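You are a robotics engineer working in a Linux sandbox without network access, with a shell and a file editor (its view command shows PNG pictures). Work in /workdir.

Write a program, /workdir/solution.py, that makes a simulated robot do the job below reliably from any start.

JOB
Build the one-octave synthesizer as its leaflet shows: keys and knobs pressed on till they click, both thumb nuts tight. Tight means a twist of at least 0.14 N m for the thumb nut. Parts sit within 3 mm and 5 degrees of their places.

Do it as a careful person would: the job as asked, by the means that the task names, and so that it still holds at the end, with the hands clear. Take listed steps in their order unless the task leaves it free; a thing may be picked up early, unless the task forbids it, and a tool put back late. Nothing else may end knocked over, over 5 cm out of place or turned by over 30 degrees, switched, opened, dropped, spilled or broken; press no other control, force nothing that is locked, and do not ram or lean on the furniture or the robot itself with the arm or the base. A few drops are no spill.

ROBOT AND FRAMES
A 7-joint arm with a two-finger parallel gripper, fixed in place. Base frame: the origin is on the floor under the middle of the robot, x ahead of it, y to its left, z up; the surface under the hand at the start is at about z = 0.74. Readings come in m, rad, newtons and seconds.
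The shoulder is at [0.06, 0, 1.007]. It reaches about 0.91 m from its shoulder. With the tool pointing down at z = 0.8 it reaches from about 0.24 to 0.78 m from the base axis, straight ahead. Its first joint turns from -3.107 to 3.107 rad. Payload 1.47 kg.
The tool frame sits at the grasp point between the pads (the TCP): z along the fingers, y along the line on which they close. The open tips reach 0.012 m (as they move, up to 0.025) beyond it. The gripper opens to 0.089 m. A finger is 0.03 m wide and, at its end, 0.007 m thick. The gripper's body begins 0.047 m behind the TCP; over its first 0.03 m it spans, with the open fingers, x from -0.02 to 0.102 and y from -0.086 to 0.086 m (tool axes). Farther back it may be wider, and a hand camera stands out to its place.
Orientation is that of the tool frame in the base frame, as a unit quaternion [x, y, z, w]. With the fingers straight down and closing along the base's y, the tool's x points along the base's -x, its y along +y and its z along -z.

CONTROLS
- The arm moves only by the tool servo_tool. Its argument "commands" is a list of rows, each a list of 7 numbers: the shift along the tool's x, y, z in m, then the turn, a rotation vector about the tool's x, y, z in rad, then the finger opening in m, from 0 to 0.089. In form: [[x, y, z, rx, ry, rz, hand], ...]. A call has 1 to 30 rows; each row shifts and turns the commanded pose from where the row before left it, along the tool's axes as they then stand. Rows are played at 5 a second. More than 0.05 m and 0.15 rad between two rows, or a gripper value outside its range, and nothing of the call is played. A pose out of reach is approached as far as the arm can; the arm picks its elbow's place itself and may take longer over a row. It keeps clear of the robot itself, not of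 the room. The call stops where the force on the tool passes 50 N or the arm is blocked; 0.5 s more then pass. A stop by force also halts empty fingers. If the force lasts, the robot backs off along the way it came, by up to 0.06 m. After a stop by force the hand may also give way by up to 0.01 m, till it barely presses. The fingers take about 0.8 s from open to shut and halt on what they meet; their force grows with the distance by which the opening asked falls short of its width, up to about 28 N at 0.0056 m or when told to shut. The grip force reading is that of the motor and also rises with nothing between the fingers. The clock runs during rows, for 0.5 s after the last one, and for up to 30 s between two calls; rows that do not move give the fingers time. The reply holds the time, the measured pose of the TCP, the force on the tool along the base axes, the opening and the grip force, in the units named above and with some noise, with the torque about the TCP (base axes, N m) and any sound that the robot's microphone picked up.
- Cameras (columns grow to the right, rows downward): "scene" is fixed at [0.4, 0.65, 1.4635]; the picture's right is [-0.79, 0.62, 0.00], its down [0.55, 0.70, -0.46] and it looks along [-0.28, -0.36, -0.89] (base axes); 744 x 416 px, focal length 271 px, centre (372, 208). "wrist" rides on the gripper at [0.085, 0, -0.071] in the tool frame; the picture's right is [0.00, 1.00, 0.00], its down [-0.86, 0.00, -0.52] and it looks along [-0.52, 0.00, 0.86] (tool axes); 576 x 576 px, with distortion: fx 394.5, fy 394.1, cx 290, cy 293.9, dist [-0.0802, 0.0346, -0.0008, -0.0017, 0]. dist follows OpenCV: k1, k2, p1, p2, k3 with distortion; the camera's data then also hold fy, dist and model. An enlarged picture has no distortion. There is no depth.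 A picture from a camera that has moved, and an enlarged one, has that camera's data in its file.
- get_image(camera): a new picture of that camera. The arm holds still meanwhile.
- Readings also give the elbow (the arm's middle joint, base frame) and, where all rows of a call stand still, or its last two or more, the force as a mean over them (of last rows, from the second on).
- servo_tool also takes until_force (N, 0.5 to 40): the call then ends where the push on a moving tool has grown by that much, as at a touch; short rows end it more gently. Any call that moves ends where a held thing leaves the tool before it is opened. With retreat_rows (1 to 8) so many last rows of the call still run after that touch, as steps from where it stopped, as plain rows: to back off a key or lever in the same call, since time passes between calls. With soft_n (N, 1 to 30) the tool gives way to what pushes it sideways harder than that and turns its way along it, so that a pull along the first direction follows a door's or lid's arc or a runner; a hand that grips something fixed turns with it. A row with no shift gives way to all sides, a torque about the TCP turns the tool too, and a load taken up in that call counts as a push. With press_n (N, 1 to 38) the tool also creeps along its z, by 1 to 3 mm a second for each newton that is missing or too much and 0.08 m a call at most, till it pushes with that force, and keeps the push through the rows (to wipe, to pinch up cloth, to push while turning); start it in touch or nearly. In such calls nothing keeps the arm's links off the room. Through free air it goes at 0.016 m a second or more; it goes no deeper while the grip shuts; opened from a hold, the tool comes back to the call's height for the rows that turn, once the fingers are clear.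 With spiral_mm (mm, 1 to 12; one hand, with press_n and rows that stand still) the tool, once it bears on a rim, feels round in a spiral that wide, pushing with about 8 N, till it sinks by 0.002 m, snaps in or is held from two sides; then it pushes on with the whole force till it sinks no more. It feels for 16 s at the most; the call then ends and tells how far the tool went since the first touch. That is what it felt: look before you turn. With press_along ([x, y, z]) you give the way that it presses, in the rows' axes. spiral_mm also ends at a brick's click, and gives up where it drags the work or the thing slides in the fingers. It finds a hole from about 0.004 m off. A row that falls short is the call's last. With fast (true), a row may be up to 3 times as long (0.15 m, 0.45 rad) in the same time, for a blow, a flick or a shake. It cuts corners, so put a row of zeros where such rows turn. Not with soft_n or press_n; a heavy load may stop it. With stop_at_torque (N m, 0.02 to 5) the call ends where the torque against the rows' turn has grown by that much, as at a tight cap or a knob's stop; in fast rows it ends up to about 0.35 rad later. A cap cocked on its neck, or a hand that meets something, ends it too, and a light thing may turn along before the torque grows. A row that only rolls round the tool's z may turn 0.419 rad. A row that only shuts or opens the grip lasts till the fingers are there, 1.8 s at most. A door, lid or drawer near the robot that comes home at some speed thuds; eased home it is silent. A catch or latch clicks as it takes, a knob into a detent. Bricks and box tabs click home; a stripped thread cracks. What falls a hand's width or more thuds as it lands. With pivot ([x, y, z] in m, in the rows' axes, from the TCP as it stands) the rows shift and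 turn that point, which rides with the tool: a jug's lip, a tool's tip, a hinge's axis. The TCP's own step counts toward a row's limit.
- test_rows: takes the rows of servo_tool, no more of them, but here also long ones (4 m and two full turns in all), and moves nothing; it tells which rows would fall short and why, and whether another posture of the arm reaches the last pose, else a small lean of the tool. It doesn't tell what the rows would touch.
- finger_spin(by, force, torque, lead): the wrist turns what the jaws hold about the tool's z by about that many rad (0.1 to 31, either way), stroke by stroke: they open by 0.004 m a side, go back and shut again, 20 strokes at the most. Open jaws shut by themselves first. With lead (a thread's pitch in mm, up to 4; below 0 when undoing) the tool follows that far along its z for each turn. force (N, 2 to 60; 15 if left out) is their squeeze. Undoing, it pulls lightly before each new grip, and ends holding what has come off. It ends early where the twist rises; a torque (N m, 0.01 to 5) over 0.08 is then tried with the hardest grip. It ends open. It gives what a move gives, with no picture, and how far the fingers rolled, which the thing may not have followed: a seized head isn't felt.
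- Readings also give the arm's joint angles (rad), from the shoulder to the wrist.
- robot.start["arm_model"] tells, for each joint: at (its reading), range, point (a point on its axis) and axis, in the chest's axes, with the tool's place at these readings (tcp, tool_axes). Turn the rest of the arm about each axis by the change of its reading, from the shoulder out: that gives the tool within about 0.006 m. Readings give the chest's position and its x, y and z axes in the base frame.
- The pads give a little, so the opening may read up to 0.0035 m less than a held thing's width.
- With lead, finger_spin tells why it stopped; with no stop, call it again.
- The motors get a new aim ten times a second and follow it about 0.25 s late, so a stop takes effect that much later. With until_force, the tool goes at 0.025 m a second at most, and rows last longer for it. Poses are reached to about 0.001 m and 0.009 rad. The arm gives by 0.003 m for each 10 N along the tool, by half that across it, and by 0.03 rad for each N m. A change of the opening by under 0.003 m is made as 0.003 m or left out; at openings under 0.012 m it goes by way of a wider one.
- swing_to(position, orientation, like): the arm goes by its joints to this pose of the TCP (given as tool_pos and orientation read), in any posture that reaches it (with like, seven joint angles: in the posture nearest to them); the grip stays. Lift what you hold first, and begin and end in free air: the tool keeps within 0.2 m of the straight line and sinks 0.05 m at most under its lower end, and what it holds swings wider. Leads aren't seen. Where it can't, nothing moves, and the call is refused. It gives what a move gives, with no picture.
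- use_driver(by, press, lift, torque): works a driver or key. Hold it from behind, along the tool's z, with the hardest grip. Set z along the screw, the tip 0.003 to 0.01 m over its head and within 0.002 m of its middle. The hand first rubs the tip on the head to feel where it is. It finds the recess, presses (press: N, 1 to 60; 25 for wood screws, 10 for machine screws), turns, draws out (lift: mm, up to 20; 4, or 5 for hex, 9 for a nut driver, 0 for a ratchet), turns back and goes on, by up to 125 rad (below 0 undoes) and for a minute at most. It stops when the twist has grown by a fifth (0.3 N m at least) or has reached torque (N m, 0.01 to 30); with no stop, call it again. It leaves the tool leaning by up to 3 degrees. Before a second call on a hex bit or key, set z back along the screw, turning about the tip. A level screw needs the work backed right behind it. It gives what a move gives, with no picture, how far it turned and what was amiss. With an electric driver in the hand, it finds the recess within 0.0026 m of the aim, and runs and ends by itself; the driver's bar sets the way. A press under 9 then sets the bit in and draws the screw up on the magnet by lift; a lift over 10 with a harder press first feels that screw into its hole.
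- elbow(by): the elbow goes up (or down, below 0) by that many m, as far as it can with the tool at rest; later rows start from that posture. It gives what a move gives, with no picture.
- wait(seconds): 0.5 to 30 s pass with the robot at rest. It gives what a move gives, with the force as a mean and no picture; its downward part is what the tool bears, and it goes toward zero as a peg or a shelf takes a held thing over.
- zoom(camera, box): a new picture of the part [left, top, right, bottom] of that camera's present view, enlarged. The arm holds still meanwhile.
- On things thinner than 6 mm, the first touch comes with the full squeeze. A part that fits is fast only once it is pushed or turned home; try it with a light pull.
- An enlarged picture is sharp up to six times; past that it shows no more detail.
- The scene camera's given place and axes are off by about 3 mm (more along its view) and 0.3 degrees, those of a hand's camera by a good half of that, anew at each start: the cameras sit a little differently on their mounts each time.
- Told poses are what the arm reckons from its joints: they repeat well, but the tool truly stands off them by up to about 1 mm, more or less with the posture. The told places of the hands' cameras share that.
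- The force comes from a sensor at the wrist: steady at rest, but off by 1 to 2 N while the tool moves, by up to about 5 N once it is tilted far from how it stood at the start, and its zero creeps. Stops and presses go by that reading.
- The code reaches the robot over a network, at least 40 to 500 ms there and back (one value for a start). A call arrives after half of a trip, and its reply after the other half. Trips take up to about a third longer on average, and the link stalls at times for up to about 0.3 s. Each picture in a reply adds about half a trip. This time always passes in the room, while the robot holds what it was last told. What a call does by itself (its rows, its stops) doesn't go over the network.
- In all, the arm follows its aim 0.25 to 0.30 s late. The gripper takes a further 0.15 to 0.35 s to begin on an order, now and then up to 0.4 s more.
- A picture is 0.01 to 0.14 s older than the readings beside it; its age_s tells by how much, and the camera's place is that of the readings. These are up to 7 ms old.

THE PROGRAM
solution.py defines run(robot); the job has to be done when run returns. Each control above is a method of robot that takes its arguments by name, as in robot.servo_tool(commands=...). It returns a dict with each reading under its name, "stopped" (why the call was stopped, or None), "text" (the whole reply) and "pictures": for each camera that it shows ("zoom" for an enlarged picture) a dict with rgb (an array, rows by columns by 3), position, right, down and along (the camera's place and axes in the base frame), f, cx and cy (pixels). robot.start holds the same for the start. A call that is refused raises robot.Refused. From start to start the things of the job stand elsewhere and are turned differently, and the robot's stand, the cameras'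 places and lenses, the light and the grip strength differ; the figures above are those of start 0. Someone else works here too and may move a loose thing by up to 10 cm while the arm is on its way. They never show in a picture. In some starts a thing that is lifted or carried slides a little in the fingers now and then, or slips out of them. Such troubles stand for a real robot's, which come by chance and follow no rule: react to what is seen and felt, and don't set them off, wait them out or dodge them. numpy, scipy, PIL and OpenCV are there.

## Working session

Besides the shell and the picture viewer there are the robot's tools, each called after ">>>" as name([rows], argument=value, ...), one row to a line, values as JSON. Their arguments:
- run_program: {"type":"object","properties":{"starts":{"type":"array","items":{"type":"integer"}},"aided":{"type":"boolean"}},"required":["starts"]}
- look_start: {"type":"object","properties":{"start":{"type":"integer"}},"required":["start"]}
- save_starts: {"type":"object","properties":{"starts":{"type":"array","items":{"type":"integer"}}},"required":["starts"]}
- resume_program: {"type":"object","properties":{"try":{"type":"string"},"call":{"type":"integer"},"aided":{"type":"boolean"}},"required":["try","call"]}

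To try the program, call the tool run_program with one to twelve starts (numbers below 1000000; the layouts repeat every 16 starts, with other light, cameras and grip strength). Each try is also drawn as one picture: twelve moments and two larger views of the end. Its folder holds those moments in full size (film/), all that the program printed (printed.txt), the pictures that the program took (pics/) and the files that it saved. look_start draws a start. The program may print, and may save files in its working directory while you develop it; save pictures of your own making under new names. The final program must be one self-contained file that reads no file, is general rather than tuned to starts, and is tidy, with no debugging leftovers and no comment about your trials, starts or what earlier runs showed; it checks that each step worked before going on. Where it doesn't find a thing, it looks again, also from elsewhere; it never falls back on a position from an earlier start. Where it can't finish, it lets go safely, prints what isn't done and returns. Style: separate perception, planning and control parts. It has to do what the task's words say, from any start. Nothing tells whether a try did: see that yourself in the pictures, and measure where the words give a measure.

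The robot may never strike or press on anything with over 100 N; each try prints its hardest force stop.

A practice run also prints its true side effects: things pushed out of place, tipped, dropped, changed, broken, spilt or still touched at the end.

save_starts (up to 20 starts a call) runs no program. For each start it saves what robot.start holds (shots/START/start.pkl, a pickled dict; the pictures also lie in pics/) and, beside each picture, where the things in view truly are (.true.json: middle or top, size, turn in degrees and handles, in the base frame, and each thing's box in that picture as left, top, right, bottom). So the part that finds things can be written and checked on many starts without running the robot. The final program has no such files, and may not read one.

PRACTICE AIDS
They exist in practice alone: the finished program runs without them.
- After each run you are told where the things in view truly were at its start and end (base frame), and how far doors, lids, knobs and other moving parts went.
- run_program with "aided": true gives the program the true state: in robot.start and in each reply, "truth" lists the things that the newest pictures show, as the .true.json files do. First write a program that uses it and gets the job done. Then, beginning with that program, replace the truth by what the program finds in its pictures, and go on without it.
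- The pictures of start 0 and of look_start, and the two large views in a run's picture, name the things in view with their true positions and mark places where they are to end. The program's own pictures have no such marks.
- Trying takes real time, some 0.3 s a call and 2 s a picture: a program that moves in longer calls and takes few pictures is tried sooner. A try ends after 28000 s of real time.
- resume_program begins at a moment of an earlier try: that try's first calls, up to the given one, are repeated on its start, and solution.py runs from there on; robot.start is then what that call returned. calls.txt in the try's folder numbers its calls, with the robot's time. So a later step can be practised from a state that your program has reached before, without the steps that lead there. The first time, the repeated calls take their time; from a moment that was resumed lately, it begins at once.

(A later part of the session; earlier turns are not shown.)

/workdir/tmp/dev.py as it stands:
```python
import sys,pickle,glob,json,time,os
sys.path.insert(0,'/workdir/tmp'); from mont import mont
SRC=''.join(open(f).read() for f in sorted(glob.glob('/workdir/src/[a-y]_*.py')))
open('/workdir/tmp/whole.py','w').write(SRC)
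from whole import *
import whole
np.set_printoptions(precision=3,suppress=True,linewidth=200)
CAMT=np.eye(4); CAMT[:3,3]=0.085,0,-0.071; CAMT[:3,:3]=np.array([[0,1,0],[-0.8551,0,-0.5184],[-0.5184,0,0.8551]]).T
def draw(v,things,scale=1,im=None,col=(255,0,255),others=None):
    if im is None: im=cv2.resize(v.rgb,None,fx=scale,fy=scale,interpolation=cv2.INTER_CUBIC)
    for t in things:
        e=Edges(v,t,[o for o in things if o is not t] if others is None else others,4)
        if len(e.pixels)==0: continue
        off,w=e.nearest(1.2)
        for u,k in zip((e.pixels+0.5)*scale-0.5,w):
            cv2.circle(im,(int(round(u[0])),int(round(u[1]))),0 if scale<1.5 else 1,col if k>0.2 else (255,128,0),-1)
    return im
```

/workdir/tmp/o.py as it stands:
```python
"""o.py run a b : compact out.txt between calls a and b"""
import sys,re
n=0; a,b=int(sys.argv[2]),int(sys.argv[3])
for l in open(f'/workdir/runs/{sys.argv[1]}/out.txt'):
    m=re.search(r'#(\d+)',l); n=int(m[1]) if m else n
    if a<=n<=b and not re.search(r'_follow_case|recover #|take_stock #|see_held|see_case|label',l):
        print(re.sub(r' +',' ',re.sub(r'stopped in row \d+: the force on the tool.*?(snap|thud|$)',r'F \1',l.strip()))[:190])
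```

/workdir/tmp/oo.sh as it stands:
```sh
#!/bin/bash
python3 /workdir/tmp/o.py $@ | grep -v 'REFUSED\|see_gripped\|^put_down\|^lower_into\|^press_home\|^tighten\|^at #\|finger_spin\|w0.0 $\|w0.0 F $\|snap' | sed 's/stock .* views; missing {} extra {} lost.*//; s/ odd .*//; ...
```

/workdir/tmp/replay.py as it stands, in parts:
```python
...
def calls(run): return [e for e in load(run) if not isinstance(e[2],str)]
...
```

```bash
cd /workdir && cat > tmp/sb.sh <<'E'
#!/bin/bash
# setbacks of a run, in short
for r in /workdir/runs/$1_*; do echo "== ${r##*_}: $(grep -v '^ ' $r/out.txt | sed 's/ out of the fingers//; s/^[^:]*: //; s/thumb //; s/^the //; s/DROP \(.*\) \([0-9]*\) \[.*/DROP#\2/' | uniq -c | sed 's/^ *1 //; s/^ *//' | tr '\n' '|' | cut -c1-900)"; done
E
chmod +x tmp/sb.sh; tmp/sb.sh 025; python3 - <<'E'
import sys; sys.path.insert(0,'tmp')
from d import *
L=R.calls('025_start54')
for i,(name,a,r) in enumerate(L):
    if '50 N' in (r.get('stopped') or ''): print('F',i,name,r['stopped'][:60],r['ft_force'],r['tool_pos'],r['width'])
E
grep -n "DROP thumb" runs/025_start55/out.txt
```

```text
== start49: black key isn't where it was seen|2 panel slipped|nut slipped|DROP#832|nut slipped|DROP#979|nut slipped|fingers met something beside the nut|no nut can be taken|fingers didn't get the nut|DROP#1163|red knob slipped|DROP#1267|yellow knob slipped|green knob slipped|DROP#1381|green knob slipped|DROP#1484|blue knob slipped|blue knob isn't down in its place|no blue knob can be taken|The synthesizer is built.|cpu 199.144337498|
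== start54: fingers didn't get the black key|there is no free way|DROP#781|panel slipped|DROP#865|nut slipped|DROP#955|nut slipped|DROP#1082|red knob slipped|red knob isn't where it was seen|DROP#1245|yellow knob slipped|DROP#1378|green knob slipped|DROP#1485|blue knob slipped|The synthesizer is built.|cpu 139.501940183|
== start55: DGA key isn't where it was seen|DROP#791|panel slipped|DROP#873|nut slipped|30 no nut can be taken|right nut can't be fitted|right nut, red knob, yellow knob, green knob, blue knob|cpu 435.56110161699996|
== start56: black key slipped|fingers didn't get the panel|DROP#903|nut slipped|DROP#975|nut slipped|DROP#1092|yellow knob slipped|DROP#1177|green knob slipped|green knob isn't where it was seen|DROP#1322|blue knob slipped|The synthesizer is built.|cpu 134.22461077199998|
F 147 servo_tool stopped in row 1: the force on the tool passed its limit at  [-0.1, 0.1, 0.2] [0.3162, -0.3116, 0.7683] 0.0
281:DROP thumb nut 873 [-101.   18.  106.]
```

```bash
cd /workdir && tmp/oo.sh 025_start54 136 165 | head; echo; tmp/oo.sh 025_start55 870 1120 | head -24; echo;  tmp/oo.sh 025_start49 979 1110 | head -24; echo; tmp/oo.sh 025_start49 1484 1640 | head -24; echo;  tmp/oo.sh 025_start56 740 830 | head -12
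```

```text
pick #140 <black key [ 310.2 -315.8 746.2] up[ 1. 0. -0.] y-37.2> <w71.5 o88 c1.00 k0>
fit #144 inspect black key s0.97 mm[ 0.4 -0.4 -0. ] deg[ 0. 0. -0.4]
black key 2: the fingers didn't get the black key

DROP nut 873 [-101. 18. 106.]
left nut: the nut slipped
search 0.61 <nut [434.4 437.1 785.4] up[-0.2 -0.98 0.07] y-98.2>
pick #889 <nut [434.4 437.1 785.4] up[-0.2 -0.98 0.07] y-98.2> <w21.0 o26 c3.94 k0>
fit #893 inspect nut s0.78 mm[ 0.9 -0.2 -1.5] deg[ 0.6 -2.9 -0.3]
pick #893 <nut [605.2 462.9 747.7] up[0. 0. 1.] y90.0> <w21.0 o37 c0.00 k0>
fit #896 inspect nut s0.95 mm[-0.1 -0.3 0. ] deg[0. 0. 0.]
#912 servo_tool t1347.3 z87.1 F[-0.5, -1.2, 1.3] w0.0207 F 
#914 servo_tool t1353.0 z80.6 F[0.1, -0.3, 0.9] w0.0201 stopped in row 2: it sank and bears again, or
right nut: no nut can be taken
search []
stock 4 views; missing {'nut': 1} extra {} lost nut -> nut
survey #949
search []
stock 8 views; missing {'nut': 1} extra {} lost nut -> nut
survey #973
search [np.float64(0.39), np.float64(0.39), np.float64(0.39), np.float64(0.39)] <nut [736.6 491.4 752.8] up[-0.82 0.29 0.5 ] y149.
right nut: no nut can be taken
search []
stock 4 views; missing {'nut': 1} extra {} lost nut -> nut
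survey #1037
search []
stock 8 views; missing {'nut': 1} extra {} lost nut -> nut
survey #1061

search 0.63 <nut [634.1 364.7 750.7] up[ 1. 0. -0.] y177.9>
pick #995 <nut [634.1 364.7 750.7] up[ 1. 0. -0.] y177.9> <w21.0 o30 c3.64 k0>
fit #999 inspect nut s0.83 mm[ 1.5 0.2 -0. ] deg[-0. 0. -0.6]
#1002 servo_tool t1579.7 z34.0 F[-1.0, 0.4, 0.5] w0.0299 F 
right nut: the fingers met something beside the nut
search 0.69 <nut [635.1 364.7 749.6] up[-0.73 0.69 0.03] y-2.9>
right nut: no nut can be taken
search 0.71 <nut [634.7 364.5 750.7] up[1. 0. 0.] y177.5>
pick #1029 <nut [634.7 364.5 750.7] up[1. 0. 0.] y177.5> <w21.0 o30 c3.64 k0>
fit #1033 inspect nut s0.92 mm[0.9 0.6 0. ] deg[ 0. -0. 0.1]
#1036 servo_tool t1629.5 z33.1 F[-0.7, 0.5, 0.8] w0.0299 F 
right nut: the fingers didn't get the nut
search 0.5 <nut [632.3 378.5 750.7] up[-1. -0. -0.] y48.7>
pick #1055 <nut [632.3 378.5 750.7] up[-1. -0. -0.] y48.7> <w15.0 o31 c3.14 k0>
fit #1059 inspect nut s1.00 mm[ 0.4 0.1 -0. ] deg[ 0. 0. -1.8]
pick #1072 <nut [585.8 328.1 750.7] up[-1. -0. -0.] y50.0> <w21.0 o37 c1.00 k0>
fit #1076 inspect nut s0.97 mm[-0.1 -0. 0. ] deg[0. 0. 0.1]
pick #1089 <nut [638.5 296.2 747.7] up[0. 0. 1.] y-150.0> <w21.0 o37 c0.00 k0>
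fit #1095 inspect nut s0.95 mm[-1.1 1.4 -0. ] deg[-0. 0. 0.]

search 0.93 <blue knob [624.6 239.3 749.1] up[ 0. -0. 1.] y-171.4>
pick #1500 <blue knob [624.1 239.4 749.1] up[0. 0. 1.] y90.0> <w19.2 o35 c0.00 k0>
fit #1505 inspect blue knob s0.98 mm[-0.1 -0.5 0.7] deg[ 0.8 90. -0.8]
pick #1505 <blue knob [624. 238.9 749.8] up[-1. 0. 0.] y89.0> <w19.2 o35 c1.00 k0>
fit #1510 inspect blue knob s1.00 mm[ 0.1 0. -0. ] deg[0. 0. 0.7]
pick #1523 <blue knob [651. 268.5 749.1] up[ 0. -0. 1.] y-169.9> <w19.2 o35 c0.00 k0>
fit #1529 inspect blue knob s1.00 mm[-1.4 -1.2 0. ] deg[-0. 0. 0.]
blue knob: the blue knob isn't down in its place
search 0.5 <blue knob [582.8 264.2 752.6] up[ 0.07 -0.32 0.94] y-139.2>
blue knob: no blue knob can be taken
search 0.55 <blue knob [583.1 263.8 751.3] up[-0.11 0.86 0.5 ] y-148.4>
pick #1579 <blue knob [583.1 263.8 751.3] up[-0.11 0.86 0.5 ] y-148.4> <w19.4 o35 c2.84 k0>
fit #1584 inspect blue knob s0.64 mm[-0.6 0.1 -0.4] deg[ 0.2 0.5 -0.9]
pick #1597 <blue knob [601.1 301.2 749.8] up[-0. 1. -0.] y-91.5> <w19.2 o35 c1.00 k0>
fit #1601 inspect blue knob s0.84 mm[0.1 0.1 0. ] deg[-92.2 -29.7 64.7]
pick #1601 <blue knob [601.2 301.3 749.8] up[-1. -0. 0.] y149.8> <w19.2 o35 c2.00 k0>
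fit #1604 inspect blue knob s0.91 mm[0.5 0.4 0. ] deg[-0. -0. -0.2]
pick #1618 <blue knob [601.1 302.3 749.8] up[-1. 0. -0.] y90.0> <w19.2 o35 c1.00 k0>
fit #1622 inspect blue knob s1.00 mm[ 0.1 3.4 -0. ] deg[0. 0. 0.]
pick #1635 <blue knob [638.7 295.8 749.1] up[0. 0. 1.] y-150.0> <w19.2 o35 c0.00 k0>

pick #752 <EB key [512.9 466.4 749.2] up[0. 0. 1.] y10.0> <w22.5 o38 c0.00 k0>
fit #756 inspect EB key s0.98 mm[-0. 0.3 0. ] deg[ 0. -0. -0.4]
pick #790 <END key [329.9 423.6 749.2] up[0. 0. 1.] y97.8> <w22.5 o39 c0.00 k0>
fit #794 inspect END key s0.92 mm[1.7 0.6 0. ] deg[ 0. 0. -0.1]
pick #829 <panel [552.9 6.3 746.2] up[0. 0. 1.] y-4.1> <w56.0 o72 c0.00 k0>
```

```bash
cd /workdir && wc -l src/*.py && ls tmp | head -100 && ls
```

```text
   243 src/a_geometry.py
   165 src/b_kit.py
   228 src/c_view.py
   543 src/d_find.py
   408 src/e_plan.py
   144 src/f_control.py
   417 src/g_job.py
    95 src/z_dev.py
  2243 total
case.pkl
case2.pkl
colours.py
common.py
d.py
dev.py
e1.py
ed.py
fit.py
fit2.out
fit2.py
fit3.py
fit4.py
fit5.py
fit6.py
fitcase.py
geo.py
hand.py
l.py
l1.png
l2.png
l3.png
m.png
m1.png
m2.png
mont.py
noway.pkl
o.py
oo.sh
p.py
replay.py
s.py
sb.sh
sc0.png
sc1.png
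sc2.png
sc3.png
slide.py
st.py
t1.py
t10.py
t11.py
t12.py
t13.py
t14.py
t15.py
t16.py
t17.py
t2.py
t20.py
t21.py
t22.py
t23.py
t24.py
t25.py
t26.py
t27.py
t3.py
t30.py
t31.py
t32.py
t33.py
t34.py
t35.py
t36.py
t37.py
t4.py
t40.py
t41.py
t42.py
t43.py
t44.py
t45.py
t5.py
t6.py
t7.py
t8.py
t9.py
tri.py
whole.py
x_drop.py
x_panel.py
bak
build.py
pics
runs
shots
solution.py
src
start0
tmp
```

```bash
cd /workdir && cat src/g_job.py
```

```text
# ======================================================================================================
# The job
# ======================================================================================================

NUT_TORQUE = 0.2  # N m, aimed at
NUT_TIGHT = 0.16  # N m, accepted where the pads slip first; the job asks for 0.14
THREAD_PITCH = 0.8  # mm
SAFE_HOVER = 78  # mm; a part's underside this high clears everything on the case


class Job:
    def __init__(self, robot):
        self.arm = Arm(robot)
        self.kinematics = Kinematics(robot.start)
        self.planner = Planner(self.kinematics, self.arm.camera)
        self.world = None
        self.grasp = None  # the last one made
        self.lookouts = []  # the poses from which the case's portraits were taken
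        self.done = 0

    @property
    def needed(self):
        """How many parts of each kind should be lying about."""
        held = [self.arm.held.kind] if self.arm.held else []
        return Counter(step.kind for step in STEPS[self.done:]) - Counter(held)

    # Getting about

    def obstacles(self):
        return self.world.obstacles() if self.world else []

    def travel(self, goal):
        """Goes up, across and down to a pose in free air."""
        arm = self.arm
        first, stops = self.planner.route(arm.joints, arm.aim, goal, arm.width, arm.held, self.obstacles())
        if stops is None:
            self.planner.failed.append(goal)
            raise Setback("there is no free way")
        if gap(arm.aim, first)[0] > 0.002:
            arm.move(first)
        for pose, joints in stops:
            way = [(self.kinematics.forward(between)[0], between) for between in np.linspace(arm.joints, joints, 6)[1:-1]]
            if not arm.swing(pose, joints):
                for via, posture in way + [(pose, joints)]:
                    if not arm.swing(via, posture):
                        arm.move(via)
        if gap(arm.aim, goal)[0] > 0.002:
            arm.move(goal, guard=12 if lowest(carried(goal, arm.width, arm.held)) < 0.07 else None)
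        if np.greater(gap(arm.pose, goal), (0.005, 0.05)).any():
            self.planner.failed.append(goal)
            raise Setback("the arm didn't get there")

    # Looking

    def look_from(self, tools):
        """Pictures from those of the poses that the arm gets to."""
        if not self.arm.held:
            self.arm.grip(0.089)
        views = []
        for tool in tools:
            if tool is not None:
                with suppress(Setback):
                    self.travel(tool)
                    views.append(self.arm.look())
        return views

    def above(self, point, distance, veer=0.0):
        return self.planner.overhead(np.r_[point[:2], TABLE_Z], distance, self.obstacles(), veer)

    def either_side(self, point, distance, veer=0.0):
        """Two viewpoints that show how high the things round a point are."""
        aside = turn(z=self.kinematics.bearing(point) + veer)[:3, 1] * distance / 4
        return [self.above(point + side * aside, distance, veer) for side in (-1, 1)]

    def find_case(self):
        """Looks over the table from high up, for its edges, the case and the leaflet."""
        views = []
        for radius, lean in ((0.46, 0.15), (0.36, 0.0), (0.55, 0.1)):
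            tools = []
            for bearing in np.arange(105, -75, -35) * DEG:
                tool = hand_down(bearing, np.arcsin(-self.arm.camera[0, 2]) + lean)
                tools.append(shift(*self.kinematics.polar(radius, bearing, 0.56) - (tool @ self.arm.camera)[:3, 3]) @ tool)
            views += self.look_from(tools)
            table = Table(views)
            found = [result for view in views for result in Scan(view, table, []).things(rests("case"))]
            best = max(found, key=lambda result: result.support, default=None)
            if best and best.support > 0.6:
                self.world = World(table, best.thing)
                return
        raise Failure("the case isn't to be seen")

    def calibrate_camera(self):
        """Looks at the case from several sides, to measure it and the camera's place; tells whether that worked."""
        case = self.world.case
        stations = (0, 0.5, 0.36), (90, 0.1, 0.22), (90, 0.6, 0.24), (0, 0, 0.2), (-90, 0.1, 0.22), (-140, 0.45, 0.26)
        tools = [self.planner.viewpoint(case.centre, distance, heading(case.pose[:3, 1]) + yaw * DEG, pitch, self.obstacles())
                 for yaw, pitch, distance in stations]
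        result = calibrate(self.look_from(tools), case)
        if result:
            self.arm.mount, self.world.case = result
        return bool(result)

    def take_portraits(self):
        """Pictures of the case as it now is, against which a part that falls on it will show."""
        self.lookouts = self.either_side(self.world.case.centre, 0.32)
        self.world.portraits = self.look_from(self.lookouts)

    def take_stock(self, tools):
        """Updates the case's place and the loose parts with pictures from these poses."""
        self.world.update(self.look_from(tools + (self.lookouts if self.world.lost else [])), self.needed)

    def survey(self, distance=0.42, veer=0.0):
        """Looks at all of the table that the arm can reach."""
        points = []
        for count, radius in enumerate(np.arange(0.2 + 0.38 * distance, 0.82, 0.76 * distance)):
            ring = [self.kinematics.polar(radius, bearing) for bearing in np.arange(-2.2, 2.2, 0.02) * (-1) ** count]
            ring = [point for point in ring if self.world.table.margin(point) > 0.04]
            stops = int(np.ceil(len(ring) * 0.02 * radius / (0.52 * distance))) + 1
            points += [ring[i] for i in np.linspace(0, len(ring) - 1, stops).astype(int) if ring]
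        self.take_stock([self.above(point, distance, veer) for point in points])

    # Taking and laying down

    def miss(self, thing, reason):
        """Forgets a part that couldn't be taken; gives the setback that has it looked for."""
        self.world.forget([thing])
        self.planner.doubted.append(thing.centre)
        return Setback(reason, thing.centre, thing.kind)

    def inspect(self, thing, grasp):
        """Finds a part exactly, from just short of the grasp; tells whether the grasp still suits it."""
        self.travel(short_of(grasp.pose(thing)))
        view = self.arm.look()
        result = identify(view, thing, self.world.obstacles(without=thing))
        if result.support < (0.55 if thing.grounded else 0.35):
            raise self.miss(thing, f"the {thing.kind} isn't where it was seen")
        same = result.thing.kind == thing.kind and gap(result.thing.pose, thing.pose)[1] < 25 * DEG
        thing.kind, thing.shape, thing.pose = result.thing.kind, result.thing.shape, result.thing.pose
        if same and thing.kind == "END key" and grasp.up is None:
            # The end key is a plain bar; only its label tells which end goes to the back.
            thing.evidence += label_darkness(view, thing, 50) - label_darkness(view, thing, -50)
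            if thing.evidence < 1.5:
                thing.pose, thing.evidence = thing.pose @ turn(z=np.pi), 2.5 - thing.evidence
                return False
        return same

    def pick(self, thing, grasp):
        """Takes a part up; False if the close look calls for another grasp."""
        arm = self.arm
        arm.grip(max(grasp.opening, LOOKING_GAP))
        others = [other for other in self.world.obstacles(without=thing) if other is not self.world.leaflet]
        if not (self.inspect(thing, grasp) and self.planner.has_room(thing, grasp, others, 0.0005)):
            return False
        tool = grasp.pose(thing)
        tool = tool if thing.grounded or thing.kind == "panel" else unrolled(tool)
        arm.grip(grasp.opening)
        if arm.settle(lifted(tool, 0.024), guard=10):
            arm.move(tool, step=0.005, guard=4)
        if gap(arm.pose, tool)[0] > (0.0025 if thing.grounded else 0.006):
            arm.move(lifted(arm.aim, 0.04))
            self.planner.failed += [] if thing.grounded else [tool]
            raise self.miss(thing, f"the fingers met something beside the {thing.kind}")
        arm.grip(0.0)
        self.world.forget([thing])
        self.grasp, arm.held = grasp, self.see_gripped(thing, grasp)
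        if arm.held is None or not arm.rise(0.035, guard=None if thing.grounded else 8):
            arm.release(0.016)
            arm.move(lifted(arm.aim, 0.04))
            raise self.miss(thing, f"the fingers didn't get the {thing.kind}")
        arm.clicked = False
        return True

    def see_gripped(self, thing, grasp):
        """How a part sits between the shut fingers; None if it doesn't."""
        view, play = self.arm.look(), np.linalg.norm(grasp.skew)
        closed = max(0.006, grasp.width - 0.004 - 0.06 * play) < self.arm.width < grasp.width + 0.004
        if not thing.grounded or self.world.case.hides(thing.centre[None], view.eye):
            held, thing = closed or (not thing.grounded and self.arm.width > 0.006), grasp.turned(thing)
        else:
            guesses = [grasp.turned(thing, share) for share in ((0, 0.5, 1) if play else [0])]
            fits = [fit_on_table(view, guess, 0.002 + 0.012 * play, 0.02 + play / 4, self.obstacles())
                    for guess in guesses]
            best = max(fits, key=lambda result: result.support)
            held, thing = closed and best.support > 0.3, best.thing
        return thing.at(inverse(view.hand.pose) @ thing.pose) if held else None

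    def put_down(self):
        """Lays the held part on a free spot of the table, the way up that its grasp is meant for."""
        arm = self.arm
        goal, tool = self.planner.set_down(self.world, arm.held, UP if self.grasp.up is None else self.grasp.up, arm.aim)
        if goal is None:
            raise Failure(f"there is no free spot for the {arm.held.kind}")
        self.travel(shift(z=0.03) @ tool)
        if not arm.move(tool, step=0.005, guard=3) and gap(arm.pose, tool)[0] > 0.012:
            arm.rise(0.03)
            self.planner.crowded.append(goal.centre)
            raise Setback("something is in the way on the table", goal.centre)
        arm.release(0.012)
        back = lifted(arm.aim, 0.01) @ shift(z=-0.02)
        arm.move(back, shift(z=0.035) @ back, step=0.015)
        self.world.loose.append(goal)

    # Fitting

    def see_held(self, view):
        """Checks how the part sits in the fingers; it may have slid down or swung between the pads."""
        held, tool = self.arm.held, view.hand.pose
        pads = tool @ shift(z=tip_length(self.arm.width) - 0.004)
        thing, others = held.at(tool @ held.pose), [self.world.case]
        still = fit(view, thing, pads, np.zeros(6), others)
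        slid = fit(view, thing, pads, [0.002, 0.0005, 0.008, 0.005, 0.25, 0.005], others)
        if slid.support > max(0.35, still.support + 0.1):
            self.arm.held = held.at(inverse(tool) @ slid.thing.pose)

    def see_case(self, view, reach):
        """Measures where the case stands, past the hand and what it holds."""
        case = self.world.case
        result = fit(view, case, case.pose, [reach, reach, 0.0015, 0, 0, 6 * reach], view.load)
        if result.support < 0.4:
            raise Setback("the case isn't where it was", case.centre)
        self.world.case = result.thing

    def over_place(self, step, height):
        """The pose of the tool that holds the part over its place, with its underside at this height (mm)."""
        held, place = self.arm.held, step.pose(self.world.case, height)
        if step.kind not in ROUND:
            return place @ inverse(held.pose)
        for yaw in (90, 60, 120, 30, 150, 0, 180):
            tool = place @ turn(z=yaw * DEG - heading(held.pose[0, :3])) @ inverse(held.pose)
            if clearance([hand(tool, self.arm.width)], self.world.fixtures[1:]) > 0.02:
                break
        return tool

    def underside(self):
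        """The heights (mm) of the corners of the held part's underside."""
        corners = self.arm.held.shape.corners
        pose = inverse(self.world.case.pose) @ self.arm.pose @ self.arm.held.pose
        return transform(pose, corners[corners[:, 2] < MM])[:, 2] / MM

    def lower_into_place(self, step):
        """Lines the held part up over its pins and lowers it on to them."""
        arm, fitting = self.arm, FITTINGS[step.kind]
        self.travel(self.over_place(step, SAFE_HOVER))
        view = arm.look()
        self.see_held(view)
        self.see_case(view, 0.007)
        for dx, dy in ((0, 0), (0, 0), (0, -1), (0, 1), (0.8, 0), (-0.8, 0)):
            arm.settle(self.over_place(step, fitting.hover))
            view = arm.look()
            self.see_held(view)
            self.see_case(view, 0.004 if step.kind in ROUND else 0.002)
            aside = shift(*self.world.case.pose[:3, :3] @ (dx * MM, dy * MM, 0))
            arm.settle(aside @ self.over_place(step, fitting.hover))
            for _ in range(3):
                drop = self.over_place(step, fitting.release)[2, 3] - arm.aim[2, 3]
                if arm.move(shift(z=drop) @ arm.aim, step=0.0015, guard=5, soft=1.5):
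                    break
                if step.kind in ROUND:
                    if self.underside().max() > fitting.engaged:
                        arm.feel_for_hole()
                    break
            self.see_held(arm.look())
            if self.underside().max() < fitting.engaged:
                return
            arm.rise((fitting.hover + 2 - self.underside().min()) * MM)
        arm.held.evidence -= 4
        raise Setback(f"the {step.name} doesn't go on")

    def touch(self, step):
        """Feels with the shut fingers whether a part is down in its place; gives the pose of that touch, or None."""
        arm = self.arm
        top = transform(step.pose(self.world.case), (0, FITTINGS[step.kind].press_y * MM, SHAPES[step.kind].high[2]))
        contact = shift(*top) @ hand_down(heading(arm.aim[:3, 0])) @ shift(z=-tip_length(0.0))
        arm.move(shift(z=0.016) @ contact)
        arm.grip(0.0)
        felt = not arm.move(shift(z=-0.007) @ contact, step=0.002, guard=3)
        proud = arm.pose[2, 3] - contact[2, 3]
        arm.move(shift(z=max(proud, 0) + 0.005) @ contact)
        return contact if felt and abs(proud) < 0.0035 else None

    def press_home(self, step):
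        """Presses on a part with the shut fingers until it clicks, if it is one that does."""
        arm, forces = self.arm, FITTINGS[step.kind].forces
        contact = self.touch(step)
        if contact is None:
            arm.rise(0.03)
            raise Setback(f"the {step.name} isn't down in its place", arm.pose[:3, 3], step.kind)
        inward = -turn(z=self.kinematics.bearing(contact[:3, 3]))[:3, 0]
        for force in forces:
            if not arm.clicked:
                # The arm yields outward under a push, so it aims a little inward to keep the case from sliding.
                arm.move(shift(*0.03 * (0.12 * inward - UP)) @ contact, step=0.0015, guard=force)
                arm.move(shift(z=0.005) @ contact)
        arm.rise(0.03)
        if forces and not arm.clicked:
            raise Failure(f"the {step.name} doesn't click")

    def tighten(self, step):
        """Takes a new, upright hold of the nut on its stud, screws it down and feels whether it is down."""
        arm = self.arm
        tips = transform(arm.pose @ arm.held.pose, (0, 0, 0.0055))
        upright = shift(*tips) @ hand_down(heading(arm.aim[:3, 0])) @ shift(z=-tip_length(arm.width))
        arm.release(0.01)
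        arm.settle(upright)
        tight = any(arm.spin(NUT_TORQUE, THREAD_PITCH) >= NUT_TIGHT for _ in range(7))
        arm.grip(0.036)
        arm.move(shift(z=0.02) @ upright)
        down = self.touch(step) is not None
        arm.rise(0.03)
        if not (tight and down):
            raise Failure(f"the {step.name} doesn't get tight")

    def fit_part(self, step):
        self.lower_into_place(step)
        if step.kind == "thumb nut":
            self.tighten(step)
        else:
            self.arm.release(0.006)
            self.arm.rise(0.02)
            self.press_home(step)

    def fell_into_place(self, step):
        """Tells whether a part that slipped has landed on its own pins; the hand then goes above it."""
        place = step.pose(self.world.case)
        for thing in self.world.loose:
            if (thing.kind == step.kind != "thumb nut" and not self.planner.doubts(thing)
                    and gap(thing.pose, place)[0] < 0.004 and thing.upright):
                self.arm.grip(0.02)
                self.travel(place @ shift(z=0.09) @ hand_down(FITTINGS[step.kind].yaws[0] * DEG))
                self.world.forget([thing])
                self.planner.doubted.append(thing.centre)
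                return True
        return False

    # The steps

    def recover(self, setback, attempt):
        """Looks again, where the trouble was and, if a part is still missing, everywhere; then frees the hand."""
        world, veer = self.world, 0.5 * (attempt % 3 - 1)
        world.lost = setback.lost or world.lost
        if setback.place is not None:
            self.take_stock(self.either_side(setback.place, 0.33, veer))
        for distance in (0.36, 0.27, 0.44):
            if world.missing(self.needed) and (spare := world.surplus(self.needed)):
                self.take_stock([self.above(thing.centre, 0.24, veer) for thing in spare])
            if world.missing(self.needed):
                self.survey(distance, veer)
            if not world.lost:
                break
        else:
            raise Failure(f"the {world.lost} isn't to be found")
        if self.arm.held:
            self.put_down()

    def carry_out(self, step):
        """Gets a part ready, fits it, and starts over after a setback."""
        world, planner, setback = self.world, self.planner, None
        planner.failed, planner.doubted, planner.crowded = [], [], []
        for attempt in range(30):
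            try:
                if setback:
                    self.recover(setback, attempt)
                    setback = None
                if self.fell_into_place(step):
                    return self.press_home(step)
                thing, grasp = planner.next_pick(world, step.kind)
                if thing is None:
                    planner.failed.clear()
                    parts = [thing for thing in world.loose if thing.kind == step.kind]
                    if parts:
                        raise self.miss(parts[attempt % len(parts)], f"no {step.kind} can be taken")
                    raise Setback(f"no {step.kind} is in sight", lost=step.kind)
                if self.pick(thing, grasp):
                    if grasp.up is None:
                        return self.fit_part(step)
                    self.put_down()
            except Setback as trouble:
                print(f"{step.name}: {trouble}")
                setback = trouble
        raise Failure(f"the {step.name} can't be fitted")

    def build(self):
        self.arm.rise(0.1)
        if not any(self.find_case() or self.calibrate_camera() for _ in range(3)):
            raise Failure("the case can't be measured")
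        self.take_portraits()
        self.survey()
        for step in STEPS:
            self.carry_out(step)
            self.done += 1
            self.world.case = replace(self.world.case, shape=assembly(self.done))
            self.take_portraits()

    def stand_clear(self):
        """Lays down what is still held, on the table or else on what is under it, and takes the hand away."""
        arm = self.arm
        for _ in range(3):
            with suppress(Setback, Failure, arm.robot.Refused):
                if arm.held:
                    self.put_down()
        with suppress(Setback, arm.robot.Refused):
            if arm.held:
                arm.rise(-lowest(carried(arm.aim, arm.width, arm.held)), guard=3)
                arm.release(0.012)
                arm.rise(0.08)
            self.look_from(self.lookouts[:1])


def run(robot):
    job = Job(robot)
    try:
        job.build()
    except (Failure, robot.Refused) as trouble:
        print(f"Gave up: {trouble}")
        job.stand_clear()
    left = [step.name for step in STEPS[job.done:]]
    print("Not done: " + ", ".join(left) if left else "The synthesizer is built.")
```

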